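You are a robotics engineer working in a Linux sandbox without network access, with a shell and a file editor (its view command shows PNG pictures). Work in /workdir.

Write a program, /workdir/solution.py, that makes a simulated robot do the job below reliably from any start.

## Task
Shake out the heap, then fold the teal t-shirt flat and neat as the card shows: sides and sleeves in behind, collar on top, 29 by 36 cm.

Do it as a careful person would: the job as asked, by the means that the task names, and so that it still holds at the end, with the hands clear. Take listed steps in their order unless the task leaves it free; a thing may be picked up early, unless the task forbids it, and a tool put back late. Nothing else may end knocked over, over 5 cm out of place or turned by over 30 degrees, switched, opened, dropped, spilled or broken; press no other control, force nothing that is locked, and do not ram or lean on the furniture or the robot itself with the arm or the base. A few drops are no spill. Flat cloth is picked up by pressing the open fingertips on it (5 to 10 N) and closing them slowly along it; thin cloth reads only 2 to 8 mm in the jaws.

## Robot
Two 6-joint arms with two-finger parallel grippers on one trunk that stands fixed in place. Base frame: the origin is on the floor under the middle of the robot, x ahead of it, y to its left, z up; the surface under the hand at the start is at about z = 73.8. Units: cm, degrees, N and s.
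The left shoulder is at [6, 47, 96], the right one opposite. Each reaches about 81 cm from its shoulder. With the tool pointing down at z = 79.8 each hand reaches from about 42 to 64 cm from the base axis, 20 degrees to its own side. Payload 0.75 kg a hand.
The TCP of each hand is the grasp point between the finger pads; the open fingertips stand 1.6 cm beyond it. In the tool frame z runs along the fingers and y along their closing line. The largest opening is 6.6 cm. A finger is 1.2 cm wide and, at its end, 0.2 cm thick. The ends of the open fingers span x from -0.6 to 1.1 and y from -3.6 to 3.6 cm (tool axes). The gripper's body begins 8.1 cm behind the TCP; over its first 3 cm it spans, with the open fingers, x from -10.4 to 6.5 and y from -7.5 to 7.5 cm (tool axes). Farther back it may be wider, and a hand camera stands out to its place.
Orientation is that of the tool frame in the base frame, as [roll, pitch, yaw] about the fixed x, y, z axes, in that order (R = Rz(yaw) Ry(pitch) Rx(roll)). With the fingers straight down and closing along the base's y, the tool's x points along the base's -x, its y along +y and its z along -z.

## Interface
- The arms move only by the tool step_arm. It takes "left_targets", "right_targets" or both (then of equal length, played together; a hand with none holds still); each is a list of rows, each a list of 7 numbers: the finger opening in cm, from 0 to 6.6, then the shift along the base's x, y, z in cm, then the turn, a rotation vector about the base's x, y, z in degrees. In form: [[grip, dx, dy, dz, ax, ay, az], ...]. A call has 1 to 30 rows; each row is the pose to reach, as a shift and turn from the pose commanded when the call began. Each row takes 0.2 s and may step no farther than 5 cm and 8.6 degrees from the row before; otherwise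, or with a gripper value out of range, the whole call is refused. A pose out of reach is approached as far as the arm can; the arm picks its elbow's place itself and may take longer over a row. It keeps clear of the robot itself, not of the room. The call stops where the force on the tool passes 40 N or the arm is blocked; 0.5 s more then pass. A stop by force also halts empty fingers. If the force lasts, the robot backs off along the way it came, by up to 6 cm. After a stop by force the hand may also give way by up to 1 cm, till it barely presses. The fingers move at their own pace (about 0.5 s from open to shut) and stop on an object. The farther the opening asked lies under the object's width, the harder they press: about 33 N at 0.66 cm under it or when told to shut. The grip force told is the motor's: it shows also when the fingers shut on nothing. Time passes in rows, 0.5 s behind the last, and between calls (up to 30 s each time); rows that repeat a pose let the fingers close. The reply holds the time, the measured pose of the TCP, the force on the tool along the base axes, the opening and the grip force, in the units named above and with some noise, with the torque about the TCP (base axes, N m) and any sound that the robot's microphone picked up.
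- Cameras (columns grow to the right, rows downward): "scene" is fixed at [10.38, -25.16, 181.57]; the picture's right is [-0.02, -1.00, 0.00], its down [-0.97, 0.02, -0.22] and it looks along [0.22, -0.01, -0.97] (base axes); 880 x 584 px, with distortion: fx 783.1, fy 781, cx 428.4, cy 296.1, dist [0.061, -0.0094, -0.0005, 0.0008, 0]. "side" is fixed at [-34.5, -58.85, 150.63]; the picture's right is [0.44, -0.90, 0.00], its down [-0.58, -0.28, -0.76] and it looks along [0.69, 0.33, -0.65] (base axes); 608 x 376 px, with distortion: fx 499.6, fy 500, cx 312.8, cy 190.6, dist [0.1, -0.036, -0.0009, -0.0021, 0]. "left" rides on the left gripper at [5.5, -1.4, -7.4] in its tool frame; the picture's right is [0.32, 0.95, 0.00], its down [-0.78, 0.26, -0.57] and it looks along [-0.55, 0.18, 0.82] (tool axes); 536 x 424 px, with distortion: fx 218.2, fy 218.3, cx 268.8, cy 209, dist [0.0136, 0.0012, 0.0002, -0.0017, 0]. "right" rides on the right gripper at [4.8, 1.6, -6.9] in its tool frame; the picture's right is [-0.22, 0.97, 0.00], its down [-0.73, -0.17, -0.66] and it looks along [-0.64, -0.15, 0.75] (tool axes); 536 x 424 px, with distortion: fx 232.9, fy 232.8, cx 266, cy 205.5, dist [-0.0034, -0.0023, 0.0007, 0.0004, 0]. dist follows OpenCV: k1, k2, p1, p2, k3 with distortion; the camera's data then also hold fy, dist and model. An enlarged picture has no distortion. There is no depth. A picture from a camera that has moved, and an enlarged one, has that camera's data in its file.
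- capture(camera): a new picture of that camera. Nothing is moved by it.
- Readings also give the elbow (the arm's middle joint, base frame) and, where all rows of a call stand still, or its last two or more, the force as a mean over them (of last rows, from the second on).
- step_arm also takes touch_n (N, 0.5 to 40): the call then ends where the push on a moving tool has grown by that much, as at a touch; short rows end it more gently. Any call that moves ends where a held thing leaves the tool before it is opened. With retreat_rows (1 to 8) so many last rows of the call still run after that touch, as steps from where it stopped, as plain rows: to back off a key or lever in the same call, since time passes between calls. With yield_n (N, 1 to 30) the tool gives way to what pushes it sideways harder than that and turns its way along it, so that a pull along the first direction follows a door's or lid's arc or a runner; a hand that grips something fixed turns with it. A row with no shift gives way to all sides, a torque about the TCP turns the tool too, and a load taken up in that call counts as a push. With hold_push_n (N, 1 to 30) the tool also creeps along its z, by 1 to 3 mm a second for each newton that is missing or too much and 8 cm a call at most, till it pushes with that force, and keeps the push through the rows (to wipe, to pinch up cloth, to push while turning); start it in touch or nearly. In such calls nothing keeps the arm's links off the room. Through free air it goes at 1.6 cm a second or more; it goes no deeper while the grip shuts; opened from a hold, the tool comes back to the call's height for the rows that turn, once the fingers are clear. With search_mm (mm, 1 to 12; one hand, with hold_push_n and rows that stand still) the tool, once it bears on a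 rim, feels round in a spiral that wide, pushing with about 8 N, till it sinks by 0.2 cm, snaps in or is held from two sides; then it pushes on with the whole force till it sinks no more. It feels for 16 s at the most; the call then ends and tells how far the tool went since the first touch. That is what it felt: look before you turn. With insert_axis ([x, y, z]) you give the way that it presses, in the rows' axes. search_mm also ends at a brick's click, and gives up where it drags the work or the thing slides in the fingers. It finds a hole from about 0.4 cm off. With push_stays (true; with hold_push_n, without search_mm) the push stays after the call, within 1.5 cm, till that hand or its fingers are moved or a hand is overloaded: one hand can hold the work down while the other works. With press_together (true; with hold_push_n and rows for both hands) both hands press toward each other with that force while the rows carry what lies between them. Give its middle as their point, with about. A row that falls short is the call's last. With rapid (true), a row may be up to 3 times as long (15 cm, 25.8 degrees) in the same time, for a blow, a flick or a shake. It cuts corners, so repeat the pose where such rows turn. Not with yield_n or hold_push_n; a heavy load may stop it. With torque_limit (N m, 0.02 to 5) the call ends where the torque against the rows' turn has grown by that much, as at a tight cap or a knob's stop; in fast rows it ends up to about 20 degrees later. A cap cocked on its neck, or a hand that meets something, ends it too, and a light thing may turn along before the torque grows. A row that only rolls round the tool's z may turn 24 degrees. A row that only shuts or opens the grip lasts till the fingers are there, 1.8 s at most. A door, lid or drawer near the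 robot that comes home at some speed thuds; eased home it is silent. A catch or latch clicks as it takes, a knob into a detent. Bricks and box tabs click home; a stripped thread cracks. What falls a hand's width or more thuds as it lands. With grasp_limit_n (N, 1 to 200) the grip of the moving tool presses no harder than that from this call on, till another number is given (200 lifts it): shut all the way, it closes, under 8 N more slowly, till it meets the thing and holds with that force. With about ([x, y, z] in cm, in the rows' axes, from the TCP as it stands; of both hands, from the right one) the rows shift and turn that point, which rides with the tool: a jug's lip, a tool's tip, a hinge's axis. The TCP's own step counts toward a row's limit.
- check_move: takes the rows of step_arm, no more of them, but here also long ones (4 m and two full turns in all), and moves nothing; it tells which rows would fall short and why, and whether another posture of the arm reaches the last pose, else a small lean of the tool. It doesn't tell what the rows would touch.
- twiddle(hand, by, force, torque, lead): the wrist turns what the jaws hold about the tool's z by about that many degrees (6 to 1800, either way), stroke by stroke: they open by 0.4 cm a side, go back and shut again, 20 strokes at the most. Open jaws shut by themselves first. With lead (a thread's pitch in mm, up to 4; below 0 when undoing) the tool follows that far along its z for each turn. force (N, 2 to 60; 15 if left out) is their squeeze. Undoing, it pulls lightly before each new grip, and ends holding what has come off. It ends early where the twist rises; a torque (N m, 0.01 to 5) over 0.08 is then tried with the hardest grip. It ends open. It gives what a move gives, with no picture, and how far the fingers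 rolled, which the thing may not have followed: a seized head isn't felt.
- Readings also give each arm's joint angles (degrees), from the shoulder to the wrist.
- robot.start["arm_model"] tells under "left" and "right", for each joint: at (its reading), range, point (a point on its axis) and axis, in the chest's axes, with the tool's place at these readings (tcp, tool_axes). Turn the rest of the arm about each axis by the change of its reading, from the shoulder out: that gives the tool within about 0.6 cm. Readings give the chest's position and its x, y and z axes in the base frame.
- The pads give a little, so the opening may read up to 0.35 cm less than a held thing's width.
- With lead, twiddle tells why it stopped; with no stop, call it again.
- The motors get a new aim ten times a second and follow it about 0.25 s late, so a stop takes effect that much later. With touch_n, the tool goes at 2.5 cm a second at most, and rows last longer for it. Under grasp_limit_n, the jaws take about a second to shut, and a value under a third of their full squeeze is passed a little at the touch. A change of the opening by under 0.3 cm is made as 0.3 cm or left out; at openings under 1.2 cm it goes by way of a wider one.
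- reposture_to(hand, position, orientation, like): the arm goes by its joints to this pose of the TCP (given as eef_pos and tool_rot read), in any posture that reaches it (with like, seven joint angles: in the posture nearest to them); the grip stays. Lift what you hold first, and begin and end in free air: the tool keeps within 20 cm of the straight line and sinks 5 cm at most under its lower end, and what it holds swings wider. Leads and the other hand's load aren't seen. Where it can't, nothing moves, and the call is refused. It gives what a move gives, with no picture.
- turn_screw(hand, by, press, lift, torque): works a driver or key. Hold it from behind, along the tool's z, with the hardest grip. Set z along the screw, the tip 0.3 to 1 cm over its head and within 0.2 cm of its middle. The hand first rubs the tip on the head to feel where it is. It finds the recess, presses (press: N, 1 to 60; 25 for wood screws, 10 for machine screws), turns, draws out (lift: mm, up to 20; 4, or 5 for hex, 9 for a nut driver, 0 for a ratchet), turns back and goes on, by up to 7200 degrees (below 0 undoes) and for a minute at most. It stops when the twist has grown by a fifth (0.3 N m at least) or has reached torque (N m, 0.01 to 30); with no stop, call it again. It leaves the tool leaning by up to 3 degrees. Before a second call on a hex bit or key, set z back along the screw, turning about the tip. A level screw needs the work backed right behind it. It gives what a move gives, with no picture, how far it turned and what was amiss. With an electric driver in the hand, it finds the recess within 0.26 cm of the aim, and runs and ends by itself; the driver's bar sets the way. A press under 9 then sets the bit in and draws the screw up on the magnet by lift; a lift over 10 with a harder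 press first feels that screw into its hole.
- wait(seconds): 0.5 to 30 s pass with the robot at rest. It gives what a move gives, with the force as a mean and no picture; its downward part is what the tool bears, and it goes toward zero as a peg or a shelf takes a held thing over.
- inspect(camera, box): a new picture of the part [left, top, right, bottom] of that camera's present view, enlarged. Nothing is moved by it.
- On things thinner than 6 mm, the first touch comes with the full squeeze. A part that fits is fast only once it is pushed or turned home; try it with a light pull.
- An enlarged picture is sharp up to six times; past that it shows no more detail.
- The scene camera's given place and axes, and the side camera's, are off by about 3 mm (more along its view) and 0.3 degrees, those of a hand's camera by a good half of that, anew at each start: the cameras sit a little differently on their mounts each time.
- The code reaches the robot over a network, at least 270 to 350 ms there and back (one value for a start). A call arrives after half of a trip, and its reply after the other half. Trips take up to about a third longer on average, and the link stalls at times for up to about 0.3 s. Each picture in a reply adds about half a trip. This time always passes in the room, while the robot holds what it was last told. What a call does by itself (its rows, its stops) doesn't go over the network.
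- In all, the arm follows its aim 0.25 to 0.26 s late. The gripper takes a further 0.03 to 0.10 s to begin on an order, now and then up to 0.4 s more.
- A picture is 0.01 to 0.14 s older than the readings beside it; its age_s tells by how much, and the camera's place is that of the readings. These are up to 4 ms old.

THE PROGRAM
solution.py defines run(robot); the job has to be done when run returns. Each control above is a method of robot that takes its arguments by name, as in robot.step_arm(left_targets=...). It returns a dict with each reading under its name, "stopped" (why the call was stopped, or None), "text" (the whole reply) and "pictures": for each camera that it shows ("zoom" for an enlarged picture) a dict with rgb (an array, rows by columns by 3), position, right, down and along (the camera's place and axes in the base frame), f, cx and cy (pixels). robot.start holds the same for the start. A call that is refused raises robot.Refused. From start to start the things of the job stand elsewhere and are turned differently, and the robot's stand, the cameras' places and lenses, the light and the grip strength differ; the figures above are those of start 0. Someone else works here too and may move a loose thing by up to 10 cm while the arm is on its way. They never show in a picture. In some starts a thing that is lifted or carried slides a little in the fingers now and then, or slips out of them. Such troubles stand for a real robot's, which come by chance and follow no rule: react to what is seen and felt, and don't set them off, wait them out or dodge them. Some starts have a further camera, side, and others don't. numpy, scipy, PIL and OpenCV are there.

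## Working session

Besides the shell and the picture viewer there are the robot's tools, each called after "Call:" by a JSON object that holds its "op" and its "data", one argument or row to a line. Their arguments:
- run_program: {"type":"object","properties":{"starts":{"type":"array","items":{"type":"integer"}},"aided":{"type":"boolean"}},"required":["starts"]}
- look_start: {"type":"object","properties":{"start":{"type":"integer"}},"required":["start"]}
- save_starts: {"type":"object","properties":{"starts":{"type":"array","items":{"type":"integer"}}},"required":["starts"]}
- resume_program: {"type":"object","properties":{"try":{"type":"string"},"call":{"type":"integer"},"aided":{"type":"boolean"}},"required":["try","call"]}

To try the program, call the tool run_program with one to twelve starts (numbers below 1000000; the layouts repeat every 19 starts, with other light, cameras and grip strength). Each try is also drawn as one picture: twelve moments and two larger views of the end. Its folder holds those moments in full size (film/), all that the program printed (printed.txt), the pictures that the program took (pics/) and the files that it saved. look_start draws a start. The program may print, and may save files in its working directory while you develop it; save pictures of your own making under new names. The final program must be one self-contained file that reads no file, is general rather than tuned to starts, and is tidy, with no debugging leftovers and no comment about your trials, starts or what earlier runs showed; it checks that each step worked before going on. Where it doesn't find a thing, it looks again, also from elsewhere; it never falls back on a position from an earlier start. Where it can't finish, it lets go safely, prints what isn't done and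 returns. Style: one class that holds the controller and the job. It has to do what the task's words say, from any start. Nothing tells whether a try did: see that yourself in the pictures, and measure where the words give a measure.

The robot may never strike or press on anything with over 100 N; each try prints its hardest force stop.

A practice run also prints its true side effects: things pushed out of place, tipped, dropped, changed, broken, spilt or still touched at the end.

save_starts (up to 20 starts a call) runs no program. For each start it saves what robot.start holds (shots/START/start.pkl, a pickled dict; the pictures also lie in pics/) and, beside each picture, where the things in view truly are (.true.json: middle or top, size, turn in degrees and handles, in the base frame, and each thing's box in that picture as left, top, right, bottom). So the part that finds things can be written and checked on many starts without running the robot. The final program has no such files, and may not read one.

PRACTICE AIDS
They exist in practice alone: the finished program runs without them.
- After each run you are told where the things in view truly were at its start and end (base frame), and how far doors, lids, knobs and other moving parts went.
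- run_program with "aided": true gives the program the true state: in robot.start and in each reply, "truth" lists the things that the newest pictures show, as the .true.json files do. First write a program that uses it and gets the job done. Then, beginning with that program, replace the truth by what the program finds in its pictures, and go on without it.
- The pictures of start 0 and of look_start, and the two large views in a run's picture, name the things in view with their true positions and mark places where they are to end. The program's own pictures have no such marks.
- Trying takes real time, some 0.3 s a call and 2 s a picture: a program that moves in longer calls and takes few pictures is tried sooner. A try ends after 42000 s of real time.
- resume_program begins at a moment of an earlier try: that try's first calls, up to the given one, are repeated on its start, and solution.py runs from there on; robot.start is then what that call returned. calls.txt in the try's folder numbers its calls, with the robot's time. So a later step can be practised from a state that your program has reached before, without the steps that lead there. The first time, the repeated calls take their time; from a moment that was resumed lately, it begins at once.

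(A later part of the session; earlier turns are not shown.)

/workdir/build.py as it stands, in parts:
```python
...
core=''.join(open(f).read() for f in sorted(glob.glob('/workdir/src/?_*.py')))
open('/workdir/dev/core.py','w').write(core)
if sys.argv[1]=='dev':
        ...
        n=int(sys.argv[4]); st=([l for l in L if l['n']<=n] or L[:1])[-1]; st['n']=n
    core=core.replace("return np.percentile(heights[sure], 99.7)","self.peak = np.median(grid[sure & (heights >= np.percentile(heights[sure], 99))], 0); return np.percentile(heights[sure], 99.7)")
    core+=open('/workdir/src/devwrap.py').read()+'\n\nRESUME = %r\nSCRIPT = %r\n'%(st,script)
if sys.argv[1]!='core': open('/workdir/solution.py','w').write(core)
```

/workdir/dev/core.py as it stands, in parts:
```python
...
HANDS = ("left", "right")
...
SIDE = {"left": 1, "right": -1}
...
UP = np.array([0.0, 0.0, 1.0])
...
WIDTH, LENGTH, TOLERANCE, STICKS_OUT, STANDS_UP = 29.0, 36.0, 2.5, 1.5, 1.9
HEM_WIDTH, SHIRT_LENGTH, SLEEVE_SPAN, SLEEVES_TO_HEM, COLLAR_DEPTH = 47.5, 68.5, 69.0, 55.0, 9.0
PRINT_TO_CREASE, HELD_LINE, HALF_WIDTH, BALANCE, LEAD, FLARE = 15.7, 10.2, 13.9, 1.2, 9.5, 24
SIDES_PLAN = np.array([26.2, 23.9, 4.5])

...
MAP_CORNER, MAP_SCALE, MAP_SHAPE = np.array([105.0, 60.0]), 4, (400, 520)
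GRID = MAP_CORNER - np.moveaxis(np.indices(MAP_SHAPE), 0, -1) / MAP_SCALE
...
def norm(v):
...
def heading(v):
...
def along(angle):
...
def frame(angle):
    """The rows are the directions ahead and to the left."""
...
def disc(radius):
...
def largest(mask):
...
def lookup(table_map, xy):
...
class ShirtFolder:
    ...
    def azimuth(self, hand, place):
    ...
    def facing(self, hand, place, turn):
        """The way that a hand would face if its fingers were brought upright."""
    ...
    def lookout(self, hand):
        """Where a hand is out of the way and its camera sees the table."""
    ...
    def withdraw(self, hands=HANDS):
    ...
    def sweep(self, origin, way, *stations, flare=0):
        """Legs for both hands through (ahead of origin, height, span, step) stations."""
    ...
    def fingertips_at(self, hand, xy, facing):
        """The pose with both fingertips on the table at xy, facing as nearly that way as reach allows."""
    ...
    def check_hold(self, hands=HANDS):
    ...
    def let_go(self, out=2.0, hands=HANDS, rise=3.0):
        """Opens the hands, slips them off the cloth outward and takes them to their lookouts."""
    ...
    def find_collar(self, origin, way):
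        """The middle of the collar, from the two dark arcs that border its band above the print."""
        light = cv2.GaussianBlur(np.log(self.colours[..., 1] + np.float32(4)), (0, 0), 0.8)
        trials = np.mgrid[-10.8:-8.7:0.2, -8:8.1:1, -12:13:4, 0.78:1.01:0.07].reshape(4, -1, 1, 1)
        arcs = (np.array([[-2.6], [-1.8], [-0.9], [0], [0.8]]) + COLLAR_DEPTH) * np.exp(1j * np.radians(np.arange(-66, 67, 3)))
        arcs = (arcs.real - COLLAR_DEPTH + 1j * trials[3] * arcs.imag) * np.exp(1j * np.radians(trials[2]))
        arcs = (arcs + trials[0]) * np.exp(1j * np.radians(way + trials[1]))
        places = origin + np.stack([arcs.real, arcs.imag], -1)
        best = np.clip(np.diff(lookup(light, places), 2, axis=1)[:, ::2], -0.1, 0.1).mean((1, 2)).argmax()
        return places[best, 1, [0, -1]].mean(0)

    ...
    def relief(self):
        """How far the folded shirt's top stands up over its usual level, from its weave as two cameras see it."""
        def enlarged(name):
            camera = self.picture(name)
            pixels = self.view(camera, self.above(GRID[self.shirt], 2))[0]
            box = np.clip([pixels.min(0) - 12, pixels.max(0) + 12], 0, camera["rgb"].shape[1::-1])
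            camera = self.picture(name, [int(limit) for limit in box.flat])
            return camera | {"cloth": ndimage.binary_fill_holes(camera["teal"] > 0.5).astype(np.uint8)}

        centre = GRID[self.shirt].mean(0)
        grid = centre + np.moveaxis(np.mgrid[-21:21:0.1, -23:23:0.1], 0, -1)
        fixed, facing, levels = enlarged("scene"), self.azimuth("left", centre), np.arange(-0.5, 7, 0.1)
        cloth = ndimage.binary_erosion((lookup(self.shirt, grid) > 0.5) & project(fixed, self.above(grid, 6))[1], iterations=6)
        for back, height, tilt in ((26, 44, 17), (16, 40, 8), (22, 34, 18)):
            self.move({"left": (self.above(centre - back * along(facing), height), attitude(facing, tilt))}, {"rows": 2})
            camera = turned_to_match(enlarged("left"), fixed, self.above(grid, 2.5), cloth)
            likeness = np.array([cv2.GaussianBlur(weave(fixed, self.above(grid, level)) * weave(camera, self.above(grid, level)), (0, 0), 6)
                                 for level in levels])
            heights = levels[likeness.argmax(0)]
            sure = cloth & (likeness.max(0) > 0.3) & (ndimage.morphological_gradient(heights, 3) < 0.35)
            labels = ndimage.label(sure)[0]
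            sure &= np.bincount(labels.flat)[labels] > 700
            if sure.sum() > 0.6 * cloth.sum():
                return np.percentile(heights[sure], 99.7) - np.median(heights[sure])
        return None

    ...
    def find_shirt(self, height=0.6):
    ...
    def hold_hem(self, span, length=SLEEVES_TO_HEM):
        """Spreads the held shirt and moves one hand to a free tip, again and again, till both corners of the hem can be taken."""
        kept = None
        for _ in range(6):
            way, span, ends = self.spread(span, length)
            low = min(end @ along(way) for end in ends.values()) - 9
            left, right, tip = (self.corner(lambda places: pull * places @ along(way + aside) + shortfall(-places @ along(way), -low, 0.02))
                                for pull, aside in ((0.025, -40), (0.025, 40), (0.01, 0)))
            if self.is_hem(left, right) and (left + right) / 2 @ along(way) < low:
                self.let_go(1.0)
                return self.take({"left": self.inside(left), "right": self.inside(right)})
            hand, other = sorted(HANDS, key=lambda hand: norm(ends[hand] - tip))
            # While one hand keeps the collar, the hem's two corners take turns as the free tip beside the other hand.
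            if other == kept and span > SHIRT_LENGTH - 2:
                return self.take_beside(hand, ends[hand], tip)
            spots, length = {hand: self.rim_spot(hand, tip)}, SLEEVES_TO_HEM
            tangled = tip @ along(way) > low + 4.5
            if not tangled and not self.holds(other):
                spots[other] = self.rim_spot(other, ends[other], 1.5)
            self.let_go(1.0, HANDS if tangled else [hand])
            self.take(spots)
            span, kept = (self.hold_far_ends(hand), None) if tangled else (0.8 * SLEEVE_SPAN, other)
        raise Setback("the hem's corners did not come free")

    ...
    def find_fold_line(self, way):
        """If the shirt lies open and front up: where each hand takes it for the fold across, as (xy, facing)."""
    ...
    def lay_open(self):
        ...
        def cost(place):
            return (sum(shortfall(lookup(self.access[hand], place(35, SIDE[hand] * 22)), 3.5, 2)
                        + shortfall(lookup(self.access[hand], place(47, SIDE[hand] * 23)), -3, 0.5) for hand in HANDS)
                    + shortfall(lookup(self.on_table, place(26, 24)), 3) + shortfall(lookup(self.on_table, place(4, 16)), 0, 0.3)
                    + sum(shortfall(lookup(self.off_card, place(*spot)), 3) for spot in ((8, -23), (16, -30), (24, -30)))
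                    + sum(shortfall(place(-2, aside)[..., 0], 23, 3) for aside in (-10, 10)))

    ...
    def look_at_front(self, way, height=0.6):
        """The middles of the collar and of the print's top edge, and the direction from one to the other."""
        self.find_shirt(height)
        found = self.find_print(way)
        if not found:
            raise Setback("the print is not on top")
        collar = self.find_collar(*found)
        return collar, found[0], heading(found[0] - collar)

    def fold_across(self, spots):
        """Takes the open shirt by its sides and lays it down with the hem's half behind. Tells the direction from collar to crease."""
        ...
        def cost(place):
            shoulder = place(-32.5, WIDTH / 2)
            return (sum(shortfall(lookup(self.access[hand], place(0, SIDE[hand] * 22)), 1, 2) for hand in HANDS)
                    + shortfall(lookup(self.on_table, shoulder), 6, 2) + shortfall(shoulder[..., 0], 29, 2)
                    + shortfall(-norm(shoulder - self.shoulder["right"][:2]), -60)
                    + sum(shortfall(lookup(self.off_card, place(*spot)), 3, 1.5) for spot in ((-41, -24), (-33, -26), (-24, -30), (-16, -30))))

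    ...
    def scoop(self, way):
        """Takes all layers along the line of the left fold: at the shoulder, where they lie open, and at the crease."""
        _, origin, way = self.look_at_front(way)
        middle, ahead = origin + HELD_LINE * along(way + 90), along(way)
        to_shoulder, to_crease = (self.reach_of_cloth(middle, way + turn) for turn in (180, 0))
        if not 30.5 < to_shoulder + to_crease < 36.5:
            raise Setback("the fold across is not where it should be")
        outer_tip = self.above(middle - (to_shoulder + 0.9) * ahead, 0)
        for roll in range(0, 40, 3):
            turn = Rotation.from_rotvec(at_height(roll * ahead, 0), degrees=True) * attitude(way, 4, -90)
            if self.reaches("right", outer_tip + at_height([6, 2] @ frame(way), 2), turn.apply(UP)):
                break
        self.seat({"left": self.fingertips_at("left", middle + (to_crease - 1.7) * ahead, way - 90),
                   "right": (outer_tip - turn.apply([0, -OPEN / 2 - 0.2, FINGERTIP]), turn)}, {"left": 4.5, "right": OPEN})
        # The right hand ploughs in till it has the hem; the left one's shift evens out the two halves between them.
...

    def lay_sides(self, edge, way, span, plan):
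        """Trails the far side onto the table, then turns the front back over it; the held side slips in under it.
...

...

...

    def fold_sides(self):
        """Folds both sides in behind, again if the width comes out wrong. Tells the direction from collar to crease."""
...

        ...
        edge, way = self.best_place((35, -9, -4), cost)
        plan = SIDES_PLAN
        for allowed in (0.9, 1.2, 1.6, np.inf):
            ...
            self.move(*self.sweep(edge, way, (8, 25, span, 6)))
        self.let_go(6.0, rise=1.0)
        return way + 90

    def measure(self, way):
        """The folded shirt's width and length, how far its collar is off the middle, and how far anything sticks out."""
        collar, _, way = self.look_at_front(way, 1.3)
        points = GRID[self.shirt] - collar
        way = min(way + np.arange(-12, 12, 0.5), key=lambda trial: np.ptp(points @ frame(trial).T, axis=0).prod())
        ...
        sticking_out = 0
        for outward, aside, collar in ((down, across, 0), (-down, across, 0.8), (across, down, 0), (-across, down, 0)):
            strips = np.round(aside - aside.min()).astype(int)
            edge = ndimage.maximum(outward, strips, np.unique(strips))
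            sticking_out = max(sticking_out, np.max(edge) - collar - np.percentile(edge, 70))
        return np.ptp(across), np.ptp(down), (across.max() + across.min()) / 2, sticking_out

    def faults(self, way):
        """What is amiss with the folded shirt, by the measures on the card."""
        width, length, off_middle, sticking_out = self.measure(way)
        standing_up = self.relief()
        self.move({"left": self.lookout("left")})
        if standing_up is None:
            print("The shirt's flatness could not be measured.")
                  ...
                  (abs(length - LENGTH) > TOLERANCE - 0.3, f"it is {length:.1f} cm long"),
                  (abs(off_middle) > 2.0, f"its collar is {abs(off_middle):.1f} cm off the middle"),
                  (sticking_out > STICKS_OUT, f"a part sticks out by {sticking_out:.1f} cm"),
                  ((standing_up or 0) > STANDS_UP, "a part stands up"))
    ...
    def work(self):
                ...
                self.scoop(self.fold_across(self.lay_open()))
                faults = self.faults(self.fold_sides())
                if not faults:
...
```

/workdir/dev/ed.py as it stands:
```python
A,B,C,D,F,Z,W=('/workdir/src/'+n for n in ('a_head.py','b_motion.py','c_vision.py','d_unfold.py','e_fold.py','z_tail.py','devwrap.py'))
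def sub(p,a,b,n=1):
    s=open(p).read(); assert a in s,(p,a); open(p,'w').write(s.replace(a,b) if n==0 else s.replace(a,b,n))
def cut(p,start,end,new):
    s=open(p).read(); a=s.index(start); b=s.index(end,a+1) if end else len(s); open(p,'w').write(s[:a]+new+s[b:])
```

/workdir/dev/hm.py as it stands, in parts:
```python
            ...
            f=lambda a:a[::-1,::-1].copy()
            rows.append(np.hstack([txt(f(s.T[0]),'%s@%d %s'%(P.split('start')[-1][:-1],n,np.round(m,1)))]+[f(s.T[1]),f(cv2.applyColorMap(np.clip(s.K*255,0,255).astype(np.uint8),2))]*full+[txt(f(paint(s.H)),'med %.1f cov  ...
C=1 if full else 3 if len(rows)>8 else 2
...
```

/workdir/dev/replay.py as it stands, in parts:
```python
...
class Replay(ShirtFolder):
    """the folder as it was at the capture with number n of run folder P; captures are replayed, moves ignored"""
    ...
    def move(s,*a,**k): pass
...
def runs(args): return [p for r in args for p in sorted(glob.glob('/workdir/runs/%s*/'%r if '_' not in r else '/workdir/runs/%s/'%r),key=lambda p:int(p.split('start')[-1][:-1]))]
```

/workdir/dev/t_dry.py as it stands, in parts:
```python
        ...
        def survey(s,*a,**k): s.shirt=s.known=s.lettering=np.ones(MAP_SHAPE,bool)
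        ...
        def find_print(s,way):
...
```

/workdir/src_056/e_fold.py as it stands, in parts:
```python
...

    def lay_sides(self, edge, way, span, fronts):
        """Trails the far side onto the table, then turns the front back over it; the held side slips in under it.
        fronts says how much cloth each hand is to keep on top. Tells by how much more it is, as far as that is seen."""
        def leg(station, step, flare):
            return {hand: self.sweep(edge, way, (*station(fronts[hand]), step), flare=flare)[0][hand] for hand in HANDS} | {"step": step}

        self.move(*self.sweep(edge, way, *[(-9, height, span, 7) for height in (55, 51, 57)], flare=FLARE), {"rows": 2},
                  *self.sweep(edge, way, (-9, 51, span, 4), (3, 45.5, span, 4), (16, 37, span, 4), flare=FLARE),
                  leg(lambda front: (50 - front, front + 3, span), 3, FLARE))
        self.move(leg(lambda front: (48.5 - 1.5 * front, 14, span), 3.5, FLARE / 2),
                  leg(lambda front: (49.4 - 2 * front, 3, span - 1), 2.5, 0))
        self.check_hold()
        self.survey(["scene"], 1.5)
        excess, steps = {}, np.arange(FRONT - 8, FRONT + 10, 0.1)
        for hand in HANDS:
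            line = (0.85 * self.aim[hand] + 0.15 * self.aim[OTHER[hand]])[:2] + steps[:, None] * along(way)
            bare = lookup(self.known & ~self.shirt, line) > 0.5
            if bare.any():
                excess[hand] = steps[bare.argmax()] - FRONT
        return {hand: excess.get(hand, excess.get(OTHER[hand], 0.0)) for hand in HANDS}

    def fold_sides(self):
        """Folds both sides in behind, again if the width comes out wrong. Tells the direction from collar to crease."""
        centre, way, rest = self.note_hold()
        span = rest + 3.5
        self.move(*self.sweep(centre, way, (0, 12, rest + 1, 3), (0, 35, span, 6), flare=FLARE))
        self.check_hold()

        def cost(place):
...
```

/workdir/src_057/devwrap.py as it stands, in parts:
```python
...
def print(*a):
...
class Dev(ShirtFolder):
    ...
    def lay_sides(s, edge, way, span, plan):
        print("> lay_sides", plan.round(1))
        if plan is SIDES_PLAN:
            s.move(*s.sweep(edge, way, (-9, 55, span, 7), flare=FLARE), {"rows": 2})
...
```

View /workdir/view/a.png

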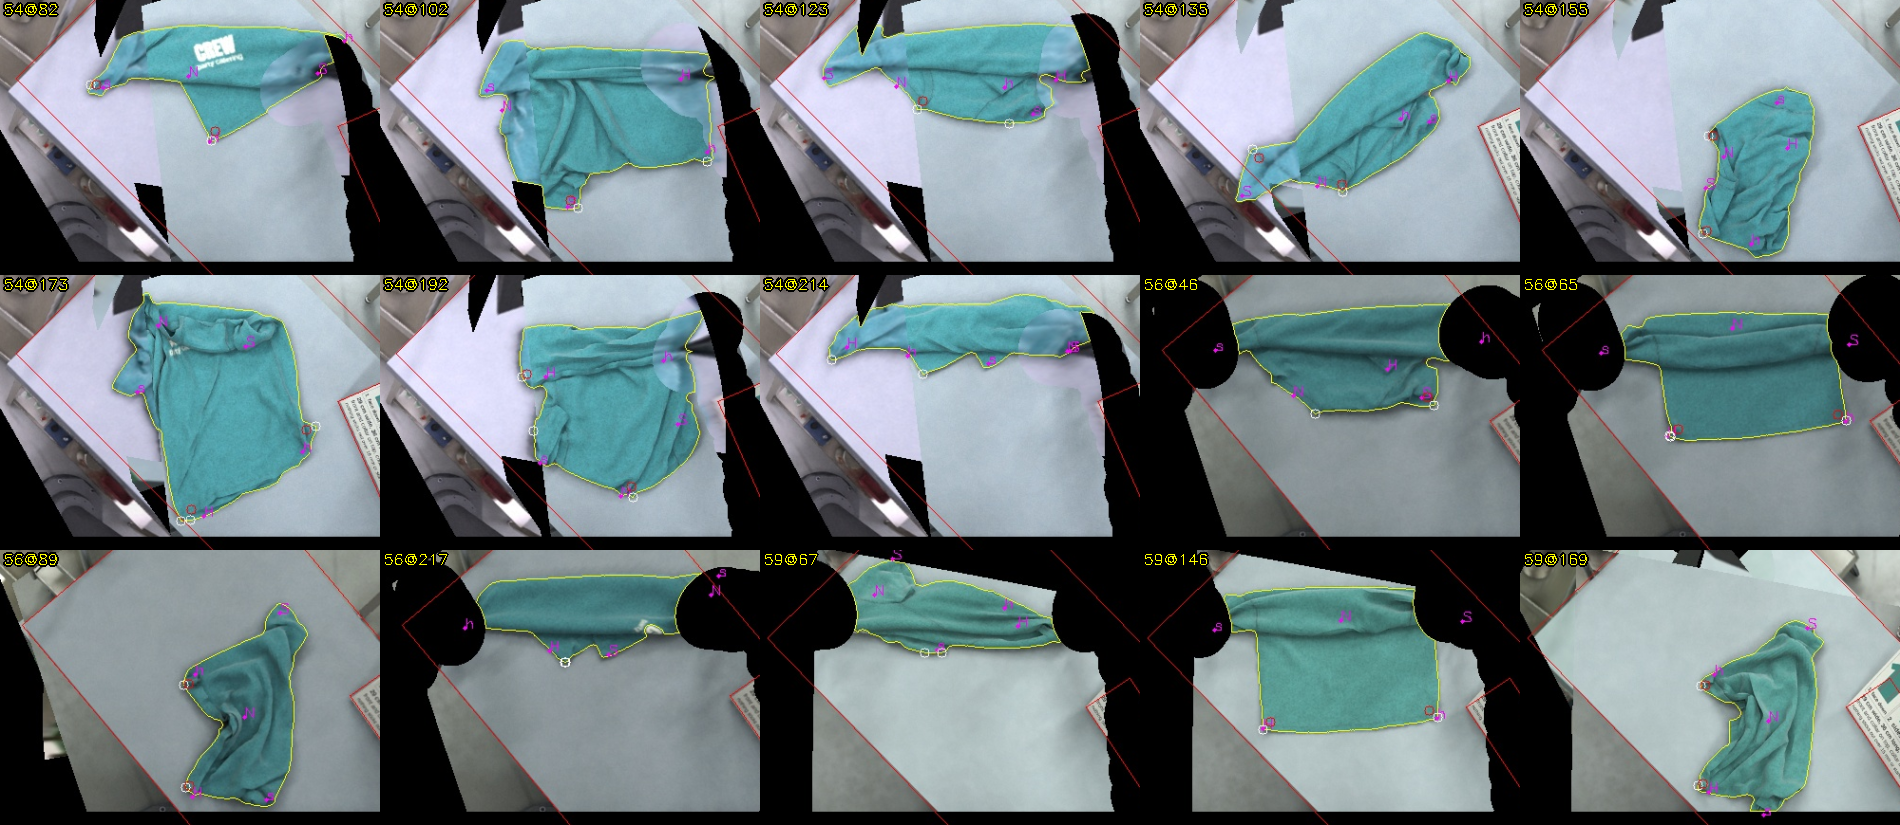

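```bash
cd /workdir; cat > /tmp/e.py <<'E'
import sys; sys.path.insert(0,'/workdir/dev')
from ed import *
sub(A,"15.7, 10.2, 13.9, 1.2, 9.5, 24\nSIDES_PLAN = np.array([26.2, 23.9, 4.5])","15.7, 10.6, 14.0, 1.2, 9.5, 24\nFRONTS = np.array([27.3, 24.1])")
sub(D,"if other == kept and span > SHIRT_LENGTH - 2:","if other == kept and -2 < span - SHIRT_LENGTH < 11:")
sub(F,"for spot in ((-41, -24), (-33, -26), (-24, -30), (-16, -30))))","for spot in (\n                        (-41, -8), (-41, -16), (-41, -24), (-33, -18), (-33, -26), (-24, -30), (-16, -30))))")
cut(F,"    def lay_sides(","    def fold_sides(",'''    def lay_sides(self, edge, way, span, fronts):
        """Trails the far side onto the table, then turns the front back over it; the held side slips in under it.
        Fronts says how much cloth is to lie on top ahead of each hand."""
        def leg(station, step, flare):
            return {hand: self.sweep(edge, way, (*station(front), step), flare=flare)[0][hand]
                    for hand, front in zip(HANDS, fronts)} | {"step": step}

        self.move(*self.sweep(edge, way, *[(-9, height, span, 7) for height in (55, 51, 57)], flare=FLARE), {"rows": 2},
                  *self.sweep(edge, way, (-9, 51, span, 4), (3, 45.5, span, 4), (16, 37, span, 4), flare=FLARE),
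                  leg(lambda front: (50 - front, front + 3, span), 3, FLARE))
        self.move(leg(lambda front: (52.5 - 1.5 * front, 14, span), 3.5, FLARE / 2),
                  leg(lambda front: (49.4 - 2 * front, 3, span - 1), 2.5, 0))
        self.check_hold()

    def excess_ahead(self):
        """By how much the front is too wide ahead of each hand, as far as it is seen.
        What the near edge misses is shared between the width and the collar's place."""
        self.survey(["scene"], 1.5)
        way, steps = heading(self.aim["left"] - self.aim["right"]), np.arange(7, 22, 0.1)
        found = self.find_print(way)
        if not found:
            return np.zeros(2)
        bare = np.array([lookup(self.known & ~self.shirt, found[0] + down * along(way) + steps[:, None] * along(way + turn)) > 0.5
                         for down, turn in ((8, -90), (-10, -90), (0, 90))])
        excess = (steps[bare.argmax(1)] - HALF_WIDTH) * bare.any(1)
        return (excess[:2] + 0.4 * excess[2]) * bare.any(1)[:2]

''')
cut(F,"        plan = SIDES_PLAN","        self.let_go(6.0",'''        fronts = FRONTS
        for allowed in (1.1, 1.5, np.inf):
            self.lay_sides(edge, way, span, fronts)
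            excess = self.excess_ahead()
            if max(abs(excess)) < allowed:
                break
            fronts = np.clip(fronts - 0.85 * excess, FRONTS - 3, FRONTS + 3)
            self.move(*self.sweep(edge, way, (8, 25, span, 6)))
''')
sub(F,"    def measure(",'''    def pat(self, places, heights):
        """Presses the highest of these places down with the fingertips."""
        poses = {hand: [] for hand in HANDS}
        for _ in range(5):
            if heights.max() > 0.5 * STANDS_UP:
                xy = places[heights.argmax()]
                hand = max(HANDS, key=lambda hand: lookup(self.access[hand], xy))
                poses[hand].append(self.fingertips_at(hand, xy, self.azimuth(hand, xy)))
                heights = heights * (norm(places - xy) > 2.8)
        for hand in HANDS:
            legs = [{hand: (place + 22 * UP, self.facing(hand, place, turn), 3.5)} for place, turn in poses[hand][:1]]
            for place, turn in poses[hand]:
                legs += [{hand: (place + 9 * UP, turn), "step": 4}, {hand: (place + 0.2 * UP, turn), "step": 1.7}, {"rows": 3},
                         {hand: (place + 10 * UP, turn), "step": 3}, {"rows": 2}]
            self.move(*legs, *self.withdraw([hand]))

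    def flatten(self):
        """Pats the folded shirt till it is flat, and tells how far any part still stands up."""
        for allowed in (0.65, 0.8, 0.9, np.inf):
            self.find_shirt(1.3)
            relief = self.relief()
            standing_up = relief and np.percentile(relief[1], 99.7)
            if not relief or standing_up < allowed * STANDS_UP:
                break
            self.pat(*relief)
        self.move({"left": self.lookout("left")})
        return standing_up

    def measure(''')
sub(F,'''        width, length, off_middle, sticking_out = self.measure(way)
        standing_up = self.relief()
        self.move({"left": self.lookout("left")})
''','''        width, length, off_middle, sticking_out = self.measure(way)
''')
sub(F,"def faults(self, way):","def faults(self, way, standing_up):")
sub(F,"abs(off_middle) > 2.0","abs(off_middle) > TOLERANCE")
sub(Z,"self.faults(self.fold_sides())","self.faults(self.fold_sides(), self.flatten())")
sub(C,'"""How far the folded shirt\'s top stands up over its usual level, from its weave as two cameras see it."""','"""Places on the folded shirt and how far each stands up over its usual level, from its weave as two cameras see it."""')
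sub(C,"return np.percentile(heights[sure], 99.7) - np.median(heights[sure])","return grid[sure], heights[sure] - np.median(heights[sure])")
sub(C,'''        best = np.clip(np.diff(lookup(light, places), 2, axis=1)[:, ::2], -0.1, 0.1).mean((1, 2)).argmax()
        return places[best, 1, [0, -1]].mean(0)''','''        darkness = np.clip(np.diff(lookup(light, places), 2, axis=1)[:, ::2], -0.1, 0.1)
        best = darkness.mean((1, 2)).argmax()
        self.dbg = darkness[best], trials[:, best].ravel()
        return places[best, 1, [0, -1]].mean(0)''')
sub(W,"plan is SIDES_PLAN","plan is FRONTS")
sub('/workdir/build.py','''    core=core.replace("return np.percentile(heights[sure], 99.7)","self.peak = np.median(grid[sure & (heights >= np.percentile(heights[sure], 99))], 0); return np.percentile(heights[sure], 99.7)")\n''','')
E
python3 /tmp/e.py; python3 build.py core; cat dev/replay.py dev/t_collar.py dev/t_dry.py
```

```text
import sys,pickle,glob,re,os; sys.path.insert(0,'/workdir/dev')
from core import *
def cap(f):
    rd,truth,st,cam=pickle.load(open(f,'rb')); cam['rgb']=cv2.imdecode(cam['rgb'],1)[...,::-1].copy(); return rd,truth,st,cam
class Replay(ShirtFolder):
    """the folder as it was at the capture with number n of run folder P; captures are replayed, moves ignored"""
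    def __init__(s,P,n):
        s.caps=[f for f in sorted(glob.glob(P+'cap_*.pkl')) if int(f.split('cap_')[1].split('_')[0])>=n]
        rd,s.truth,st,_=cap(s.caps[0]); super().__init__(type('R',(),{'start':rd})); s.__dict__.update(st); s.map_table()
    def move(s,*a,**k): pass
    def call(s,control,camera,box=None):
        key='zoom' if box else camera
        i=[f.endswith(key+'.pkl') for f in s.caps].index(True); s.reading,s.truth,_,cam=cap(s.caps[i]); s.caps=s.caps[i+1:]
        return {'pictures':{key:cam}}
def runs(args): return [p for r in args for p in sorted(glob.glob('/workdir/runs/%s*/'%r if '_' not in r else '/workdir/runs/%s/'%r),key=lambda p:int(p.split('start')[-1][:-1]))]
from replay import *
ims=[]
for P in runs(sys.argv[1:]):
    stage=None
    for l in open(P+'log.txt'):
        m=re.match(r'#(\d+) scene',l)
        if m: n=int(m[1])
        if l.startswith('> ') and l.split()[1] in('scoop','measure','fold_across','lay_open','fold_sides','take_heap'): stage=l.split()[1]
        if l.startswith('< find_print') and stage in('scoop','measure','lay_open'):
            s=Replay(P,n); s.survey(height=1.3 if stage=='measure' else .6); o,w=s.find_print(8. if stage=='lay_open' else eval(l[13:])[1]); c=s.find_collar(o,w)
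            g=o+np.moveaxis(np.mgrid[-25:8:.16,-15:15:.16],0,-1)@frame(w); v=cv2.remap(s.colours[...,::-1].copy(),((MAP_CORNER-g)*4)[...,::-1].astype(np.float32),None,cv2.INTER_CUBIC)
            q=frame(w)@(c-o)
            for p in [*((s.dbg-o)@frame(w).T),q]: cv2.circle(v,(int((p[1]+15)/.16),int((p[0]+25)/.16)),1,(0,0,255),-1)
            cv2.putText(v,'%s@%d %.1f'%(P.split('start')[-1][:-1],n,q[1]),(3,14),0,.45,(0,255,255),1); ims.append(v)
while len(ims)%10: ims.append(ims[0]*0)
cv2.imwrite('/workdir/view/a.png',np.vstack([np.hstack(ims[i:i+10]) for i in range(0,len(ims),10)]))
import sys,glob,os,time,runpy; sys.path.insert(0,'/workdir/dev')
import mock2, numpy as np
os.makedirs('/tmp/mock',exist_ok=True); os.chdir('/tmp/mock'); os.system('rm -f *')
G=runpy.run_path('/workdir/solution.py'); globals().update({k:v for k,v in G.items() if k[0]!='_' and k!='print'})
ROOMS={1:((47,-2),(53.6,-35,35)),13:((40,-.5),(44.3,-44.4,35)),15:((37,0),(32.3,-45,45)),5:((49,.5),(43.6,-36.9,44)),9:((46,-1),(31.8,-36.9,68.6)),35:((43,1.5),(56.8,-40,26)),0:((39,2),(47,-46,40))}
for k,(edge,card) in ROOMS.items():
    class T(Dev):
        def best_place(s,*a):
            s.bp=super().best_place(*a); out.append((s.bp[0].tolist(),float(s.bp[1]))); return s.bp
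        def survey(s,*a,**k): s.shirt=s.known=s.lettering=np.ones(MAP_SHAPE,bool)
        def rim_spot(s,hand,xy,d=0): return xy-[0,2]
        def offset_seen(s,hand,xy): return np.zeros(2)
        def find_print(s,way):
            s.k+=1
            return (s.bp[0]+(19 if s.k<2 else -16.5)*along(s.bp[1]),s.bp[1])
        def reach_of_cloth(s,start,way):
            d=abs(wrap(way-s.bp[1])); return 16.5 if d<10 else 17 if d>170 else 24
    out=[]; s=T(mock2.Mock('0')); s.k=0; p0=[18,0]+edge[1]*along(edge[0]-90); s.edges,s.card=[np.append(p0+d,edge[0]-a) for d,a in ((0,0),(67*along(edge[0]),90),(68*along(edge[0]-90),180))],np.array(card); s.map_table(); s.in_view=GRID[...,0]+.2*GRID[...,1]<(56 if k<10 else 99); s.find_collar=lambda o,w:o-15*along(w); s.excess_at_sides=lambda:np.array([2,2,2.])*(-1)**k; s.move(*s.withdraw())
    s.look_closely('right',np.array([40,10.])); s.move(*s.withdraw()); s.look_closely('left',np.array([31,-12.])); s.move(*s.withdraw())
    s.find_tip=lambda h: s.aim[OTHER[h]][:2]-[27,0]; s.inside=lambda t:t; s.picture=lambda n:dict(s.robot.pics['scene'],teal=np.ones((999,999)),**{k:np.array(s.robot.pics['scene'][k]) for k in ('position','right','down','along')})
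    s.pinch({'right':(np.array([36,-12.]),45.)})
    for h,L in (('right',45),('left',75),('right',75)): s.dangle(h); out.append((s.aim[h]-[0,0,s.table]).round().tolist()); s.take_lowest(h,L)
    s.put_down()
    s.take({'left':np.array([70,33.]),'right':np.array([40,-20.])})
    way,_,ends=s.spread(62,55); out.append([e.tolist() for e in ends.values()])
    s.take_beside('left',ends['left'],np.array([55,17.])); s.spread(60,55); s.take_beside('right',ends['right'],np.array([55,-25.])); s.spread(60,55)
    s.let_go(1.,['left']); s.take({'left':np.array([40,5.])})
    s.change_hands(); s.spread(58,55); s.let_go(1.,['right']); s.take({'right':np.array([50,-20.])}); s.spread(55,55); s.let_go(1.)
    s.take({h:s.bp[0]+[2,21.5*SIDE[h]]@frame(s.bp[1]) for h in HANDS})
    s.tension=lambda: 10*(norm(s.aim['left']-s.aim['right'])>46)
    s.scoop(s.fold_across(s.lay_open())); s.k+=1; s.fold_sides()
    print(k,out,round(s.reading['clock']))
```

```bash
cd /workdir/dev; cat > t_collar.py <<'E'
from replay import *
ims=[]
for P in runs(sys.argv[1:]):
    stage=None
    for l in open(P+'log.txt'):
        m=re.match(r'#(\d+) scene',l)
        if m: n=int(m[1])
        if l.startswith('> ') and l.split()[1] in('scoop','measure','fold_across','lay_open','fold_sides','take_heap'): stage=l.split()[1]
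        if l.startswith('< find_print') and stage in('scoop','measure'):
            s=Replay(P,n); s.survey(height=1.3 if stage=='measure' else .6); o,w=s.find_print(eval(l[13:])[1]); c=s.find_collar(o,w)
            g=o+np.moveaxis(np.mgrid[-25:8:.16,-15:15:.16],0,-1)@frame(w); v=cv2.remap(s.colours[...,::-1].copy(),((MAP_CORNER-g)*4)[...,::-1].astype(np.float32),None,cv2.INTER_CUBIC)
            d,t=s.dbg; parts=d.mean(0).reshape(5,9).mean(1)
            pw=np.ptp(np.percentile((GRID[s.lettering& largest(cv2.dilate(s.lettering.astype(np.uint8), disc(1.0)))]-o)@along(w+90),[1,99]))
            for k,tx in enumerate(['%s@%d %s'%(P.split('start')[-1][:-1],n,stage[0]),'m%.0f min%.0f s%.2f'%(1000*d.mean(),1000*parts.min(),t[3]),'d%.1f pw%.1f'%(t[0],pw)]): cv2.putText(v,tx,(3,14+k*15+(150 if k else 0)),0,.45,(0,255,255),1)
            ims.append(v)
while len(ims)%10: ims.append(ims[0]*0)
cv2.imwrite('/workdir/view/a.png',np.vstack([np.hstack(ims[i:i+10]) for i in range(0,len(ims),10)]))
E
python3 t_collar.py 056 057 044
```

```text
(no output)
```

View /workdir/view/a.png

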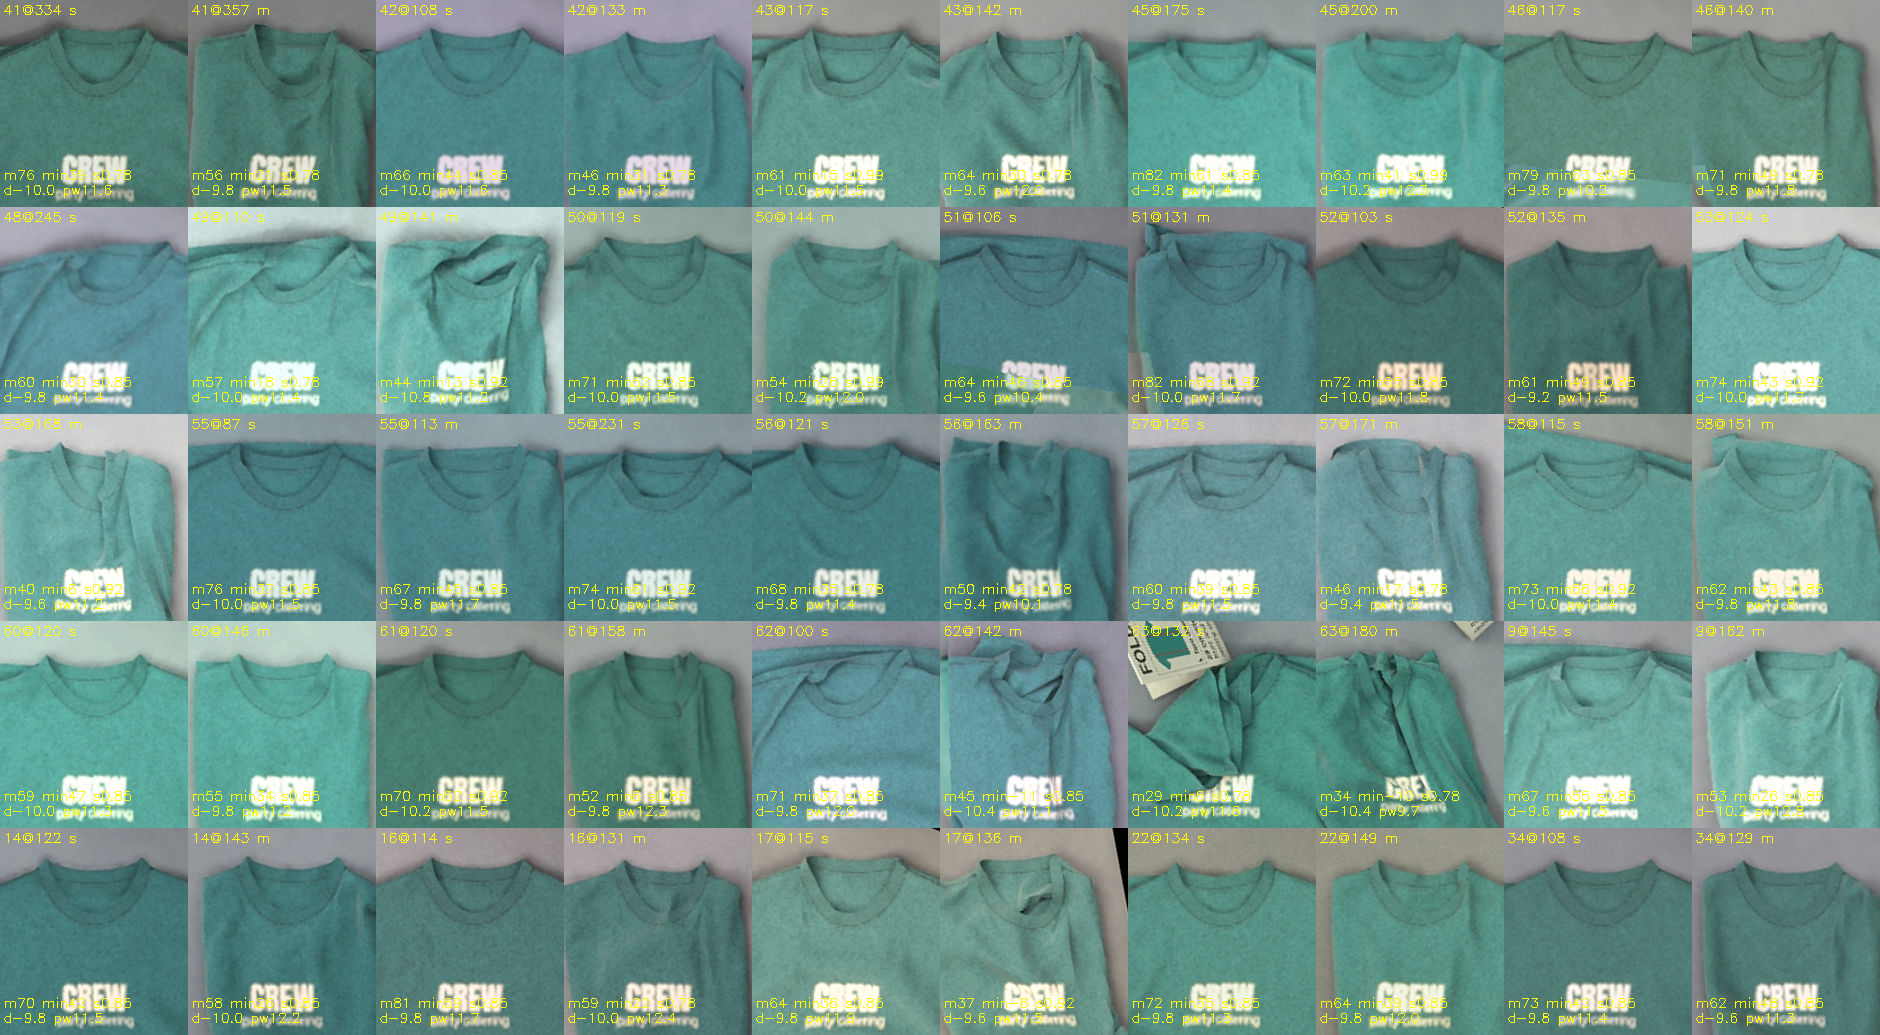

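```bash
cd /workdir/dev; sed -i 's/^            ims.append(v)/            ims.append(v); print("%s%s:%.0f,%.0f"%(P.split("start")[-1][:-1],stage[0],1000*d.mean(),1000*parts.min()),end=" ")/' t_collar.py; python3 t_collar.py 056 057 044; echo
cat > /tmp/e.py <<'E'
import sys; sys.path.insert(0,'/workdir/dev')
from ed import *
sub(C,'''        self.dbg = darkness[best], trials[:, best].ravel()
        return places[best, 1, [0, -1]].mean(0)''','''        return places[best, 1, [0, -1]].mean(0), darkness[best].mean(0).reshape(5, -1).mean(1).min() > 0.014''')
sub(C,'"""The middle of the collar, from the two dark arcs that border its band above the print."""','"""The middle of the collar and whether it lies smooth, from the two dark arcs that border its band above the print."""')
sub(F,'''        """The middles of the collar and of the print's top edge, and the direction from one to the other."""''','''        """The middles of the collar and of the print's top edge, the direction from one to the other, and whether the collar is smooth."""''')
sub(F,'''        collar = self.find_collar(*found)
        return collar, found[0], heading(found[0] - collar)''','''        collar, smooth = self.find_collar(*found)
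        return collar, found[0], heading(found[0] - collar), smooth''')
sub(F,"_, origin, way = self.look_at_front(way)","_, origin, way, _ = self.look_at_front(way)")
sub(F,'''    def measure(self, way):''','''    def measure(self, collar, way):''')
sub(F,'''        collar, _, way = self.look_at_front(way, 1.3)
''','')
sub(F,'''        width, length, off_middle, sticking_out = self.measure(way)
''','''        collar, _, way, smooth = self.look_at_front(way, 1.3)
        width, length, off_middle, sticking_out = self.measure(collar, way)
''')
sub(F,'''                  (sticking_out > STICKS_OUT''','''                  (not smooth, "its collar is crumpled"),
                  (sticking_out > STICKS_OUT''')
sub(F,"for outward, aside, collar in (","for outward, aside, collar_tips in (")
sub(F,"np.max(edge) - collar -","np.max(edge) - collar_tips -")
sub('/workdir/dev/t_dry.py',"s.find_collar=lambda o,w:o-15*along(w); s.excess_at_sides=lambda:np.array([2,2,2.])","s.find_collar=lambda o,w:(o-15*along(w),True); s.excess_ahead=lambda:np.array([2,2.])")
sub('/workdir/dev/t_dry.py',"s.fold_sides()\n","s.fold_sides(); s.pat(s.bp[0]+np.array([[24,15],[24,0],[24,-15],[0,15],[0,-15.]]),np.ones(5)*2)\n")
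E
python3 /tmp/e.py; cd /workdir; cat > dev/s_a.py <<'E'
s.find_shirt(); spots = s.find_fold_line(8.0)
way = spots["left"][1] + 90
spots = {h: (xy + SIDE[h] * 0.6 * along(way + 90), way) for h, (xy, f) in spots.items()}
pinch = s.pinch; s.pinch = lambda sp, o: pinch(sp, 5.5)
s.scoop(s.fold_across(spots)); f = s.faults(s.fold_sides(), s.flatten())
print("END", f, round(s.truth["top_z"] - s.table, 1), round(s.reading["clock"]))
E
python3 build.py dev dev/s_a.py 057_start62 89; python3 dev/t_dry.py; ls runs/057_start62/ | grep -v -e cap_ -e dbg_
```

```text
41s:76,39 41m:56,21 42s:66,44 42m:46,31 43s:61,15 43m:64,30 45s:82,61 45m:63,41 46s:79,63 46m:71,49 48s:60,30 49s:57,18 49m:44,13 50s:71,52 50m:54,26 51s:64,46 51m:82,68 52s:72,55 52m:61,49 53s:74,43 53m:40,6 55s:76,37 55m:67,45 55s:74,61 56s:68,35 56m:50,42 57s:60,39 57m:46,17 58s:73,56 58m:62,43 60s:59,47 60m:55,34 61s:70,52 61m:52,6 62s:71,37 62m:45,-11 63s:29,5 63m:34,-10 9s:67,55 9m:53,26 14s:70,42 14m:58,26 16s:81,59 16m:59,22 17s:64,36 17m:37,-6 22s:72,35 22m:64,39 34s:73,42 34m:62,48 
1 [[34.0, -9.0, 82.0], [34.0, 9.0, 82.0], [34.0, -9.0, 82.0], ([37.0, -5.0], -4.0), [[70.25, 32.0], [67.75, -24.0]], ([37.0, -5.0], -4.0), ([37.0, -5.0], -4.0), ([37.0, -5.0], -4.0), ([37.0, -5.0], -4.0), ([26.0, -5.0], 6.0), ([64.0, 1.0], 16.0), ([31.0, -12.0], 4.0)] 618
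13 [[34.0, -9.0, 82.0], [36.0, 7.0, 80.0], [34.0, -9.0, 82.0], ([38.0, -10.0], -6.0), [[69.25, 28.25], [63.5, -40.75]], ([38.0, -10.0], -6.0), ([38.0, -10.0], -6.0), ([38.0, -10.0], -6.0), ([38.0, -10.0], -6.0), ([27.0, -10.0], 8.0), ([65.0, -2.0], 18.0), ([35.0, -10.0], -4.0)] 614
15 [[34.0, -9.0, 82.0], [36.0, 6.0, 79.0], [34.0, -9.0, 82.0], ([39.0, -12.0], -4.0), [[69.25, 28.25], [66.25, -40.0]], ([39.0, -12.0], -4.0), ([39.0, -12.0], -4.0), ([39.0, -12.0], -4.0), ([39.0, -12.0], -4.0), ([27.0, -10.0], 8.0), ([65.0, -3.0], 18.0), ([35.0, -12.0], -2.0)] 615
5 [[34.0, -9.0, 82.0], [34.0, 8.0, 82.0], [34.0, -9.0, 82.0], ([38.0, -7.0], -2.0), [[70.25, 32.0], [70.0, -33.75]], ([38.0, -7.0], -2.0), ([38.0, -7.0], -2.0), ([38.0, -7.0], -2.0), ([38.0, -7.0], -2.0), ([27.0, -9.0], 8.0), ([65.0, -1.0], 16.0), ([34.0, -15.0], 14.0)] 616
9 [[34.0, -9.0, 82.0], [34.0, 9.0, 82.0], [34.0, -9.0, 82.0], ([39.0, -4.0], -6.0), [[70.25, 32.0], [66.0, -36.5]], ([39.0, -4.0], -6.0), ([39.0, -4.0], -6.0), ([39.0, -4.0], -6.0), ([39.0, -4.0], -6.0), ([27.0, -10.0], 8.0), ([65.0, 0.0], 16.0), ([31.0, -12.0], 0.0)] 614
35 [[34.0, -9.0, 82.0], [37.0, 7.0, 79.0], [34.0, -9.0, 82.0], ([40.0, -9.0], -6.0), [[69.75, 30.0], [69.5, -29.25]], ([40.0, -9.0], -6.0), ([40.0, -9.0], -6.0), ([40.0, -9.0], -6.0), ([40.0, -9.0], -6.0), ([27.0, -10.0], 8.0), ([65.0, -3.0], 18.0), ([36.0, -11.0], -2.0)] 618
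0 [[34.0, -9.0, 82.0], [38.0, 5.0, 77.0], [34.0, -9.0, 82.0], ([40.0, -12.0], -6.0), [[69.0, 27.5], [66.5, -41.75]], ([40.0, -12.0], -6.0), ([40.0, -12.0], -6.0), ([40.0, -12.0], -6.0), ([40.0, -12.0], -6.0), ([27.0, -10.0], 8.0), ([65.0, -4.0], 20.0), ([33.0, -17.0], 12.0)] 617
log.txt
pics
printed.txt
solution.py
```

```bash
cd /workdir; ls runs/056_start49 | grep -v -e cap_ -e dbg_; sed -n 97,102p runs/056_start49/calls.txt | cut -c1-120; grep -A3 "> find_fold_line" runs/056_start49/log.txt | cut -c1-150; sed -i 's/^ROOMS={1:/ROOMS={63:((44,-2.8),(36,-30,63)),1:/' dev/t_dry.py; python3 build.py dev dev/s_a.py 056_start49 96; python3 dev/t_dry.py | head -1
```

```text
calls.txt
film
film.png
log.txt
pics
printed.txt
solution.py
97 213.0 s capture
98 213.6 s capture
99 214.2 s capture
100 217.7 s step_arm
101 218.1 s capture
102 218.7 s capture
> find_fold_line 8.0
< find_print [[49.05, -8.02], 8.5]
< find_fold_line {'left': [[61.01, 16.14], -81.75], 'right': [[67.97, -24.88], 98.25]}
< lay_open {'left': [[61.01, 16.14], -81.75], 'right': [[67.97, -24.88], 98.25]}
63 [[34.0, -9.0, 82.0], [34.0, 9.0, 82.0], [34.0, -9.0, 82.0], ([38.0, -1.0], -12.0), [[70.25, 32.0], [62.25, -38.0]], ([38.0, -1.0], -12.0), ([38.0, -1.0], -12.0), ([38.0, -1.0], -12.0), ([38.0, -1.0], -12.0), ([27.0, -4.0], 6.0), ([66.0, 2.0], 14.0), ([36.0, -5.0], -4.0)] 614
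```

Call:
{"op": "resume_program", "data": {
  "try": "056_start49",
  "call": 96,
  "aided": true
}}

```text
start 49: the program ran to its end; ended at 347 s after 64 calls; force stops 0; side effects: none; picture: runs/058_start49/film.png
truly, at the start (base frame, cm): teal t-shirt middle [36.4, -8.0, 78.5], its own corners (two of the hem, then the upper outer ends) [[39.0, -16.8, 73.3], [38.7, -13.7, 73.3], [45.9, -11.4, 75.7], [44.7, -11.1, 73.3]], the middle of its top edge [35.2, -5.2, 81.9], 10% lying open
truly, at the end (base frame, cm): teal t-shirt middle [44.0, -8.1, 74.5], its own corners (two of the hem, then the upper outer ends) [[47.9, -20.3, 73.3], [47.1, -18.5, 73.8], [49.2, -11.7, 74.7], [40.4, -14.1, 73.3]], the middle of its top edge [45.2, -25.8, 74.3], 27% lying open; folding card middle [30.9, -59.3, 83.0], turned -139.0 degrees
END ['its collar is crumpled'] 4.0 345
```

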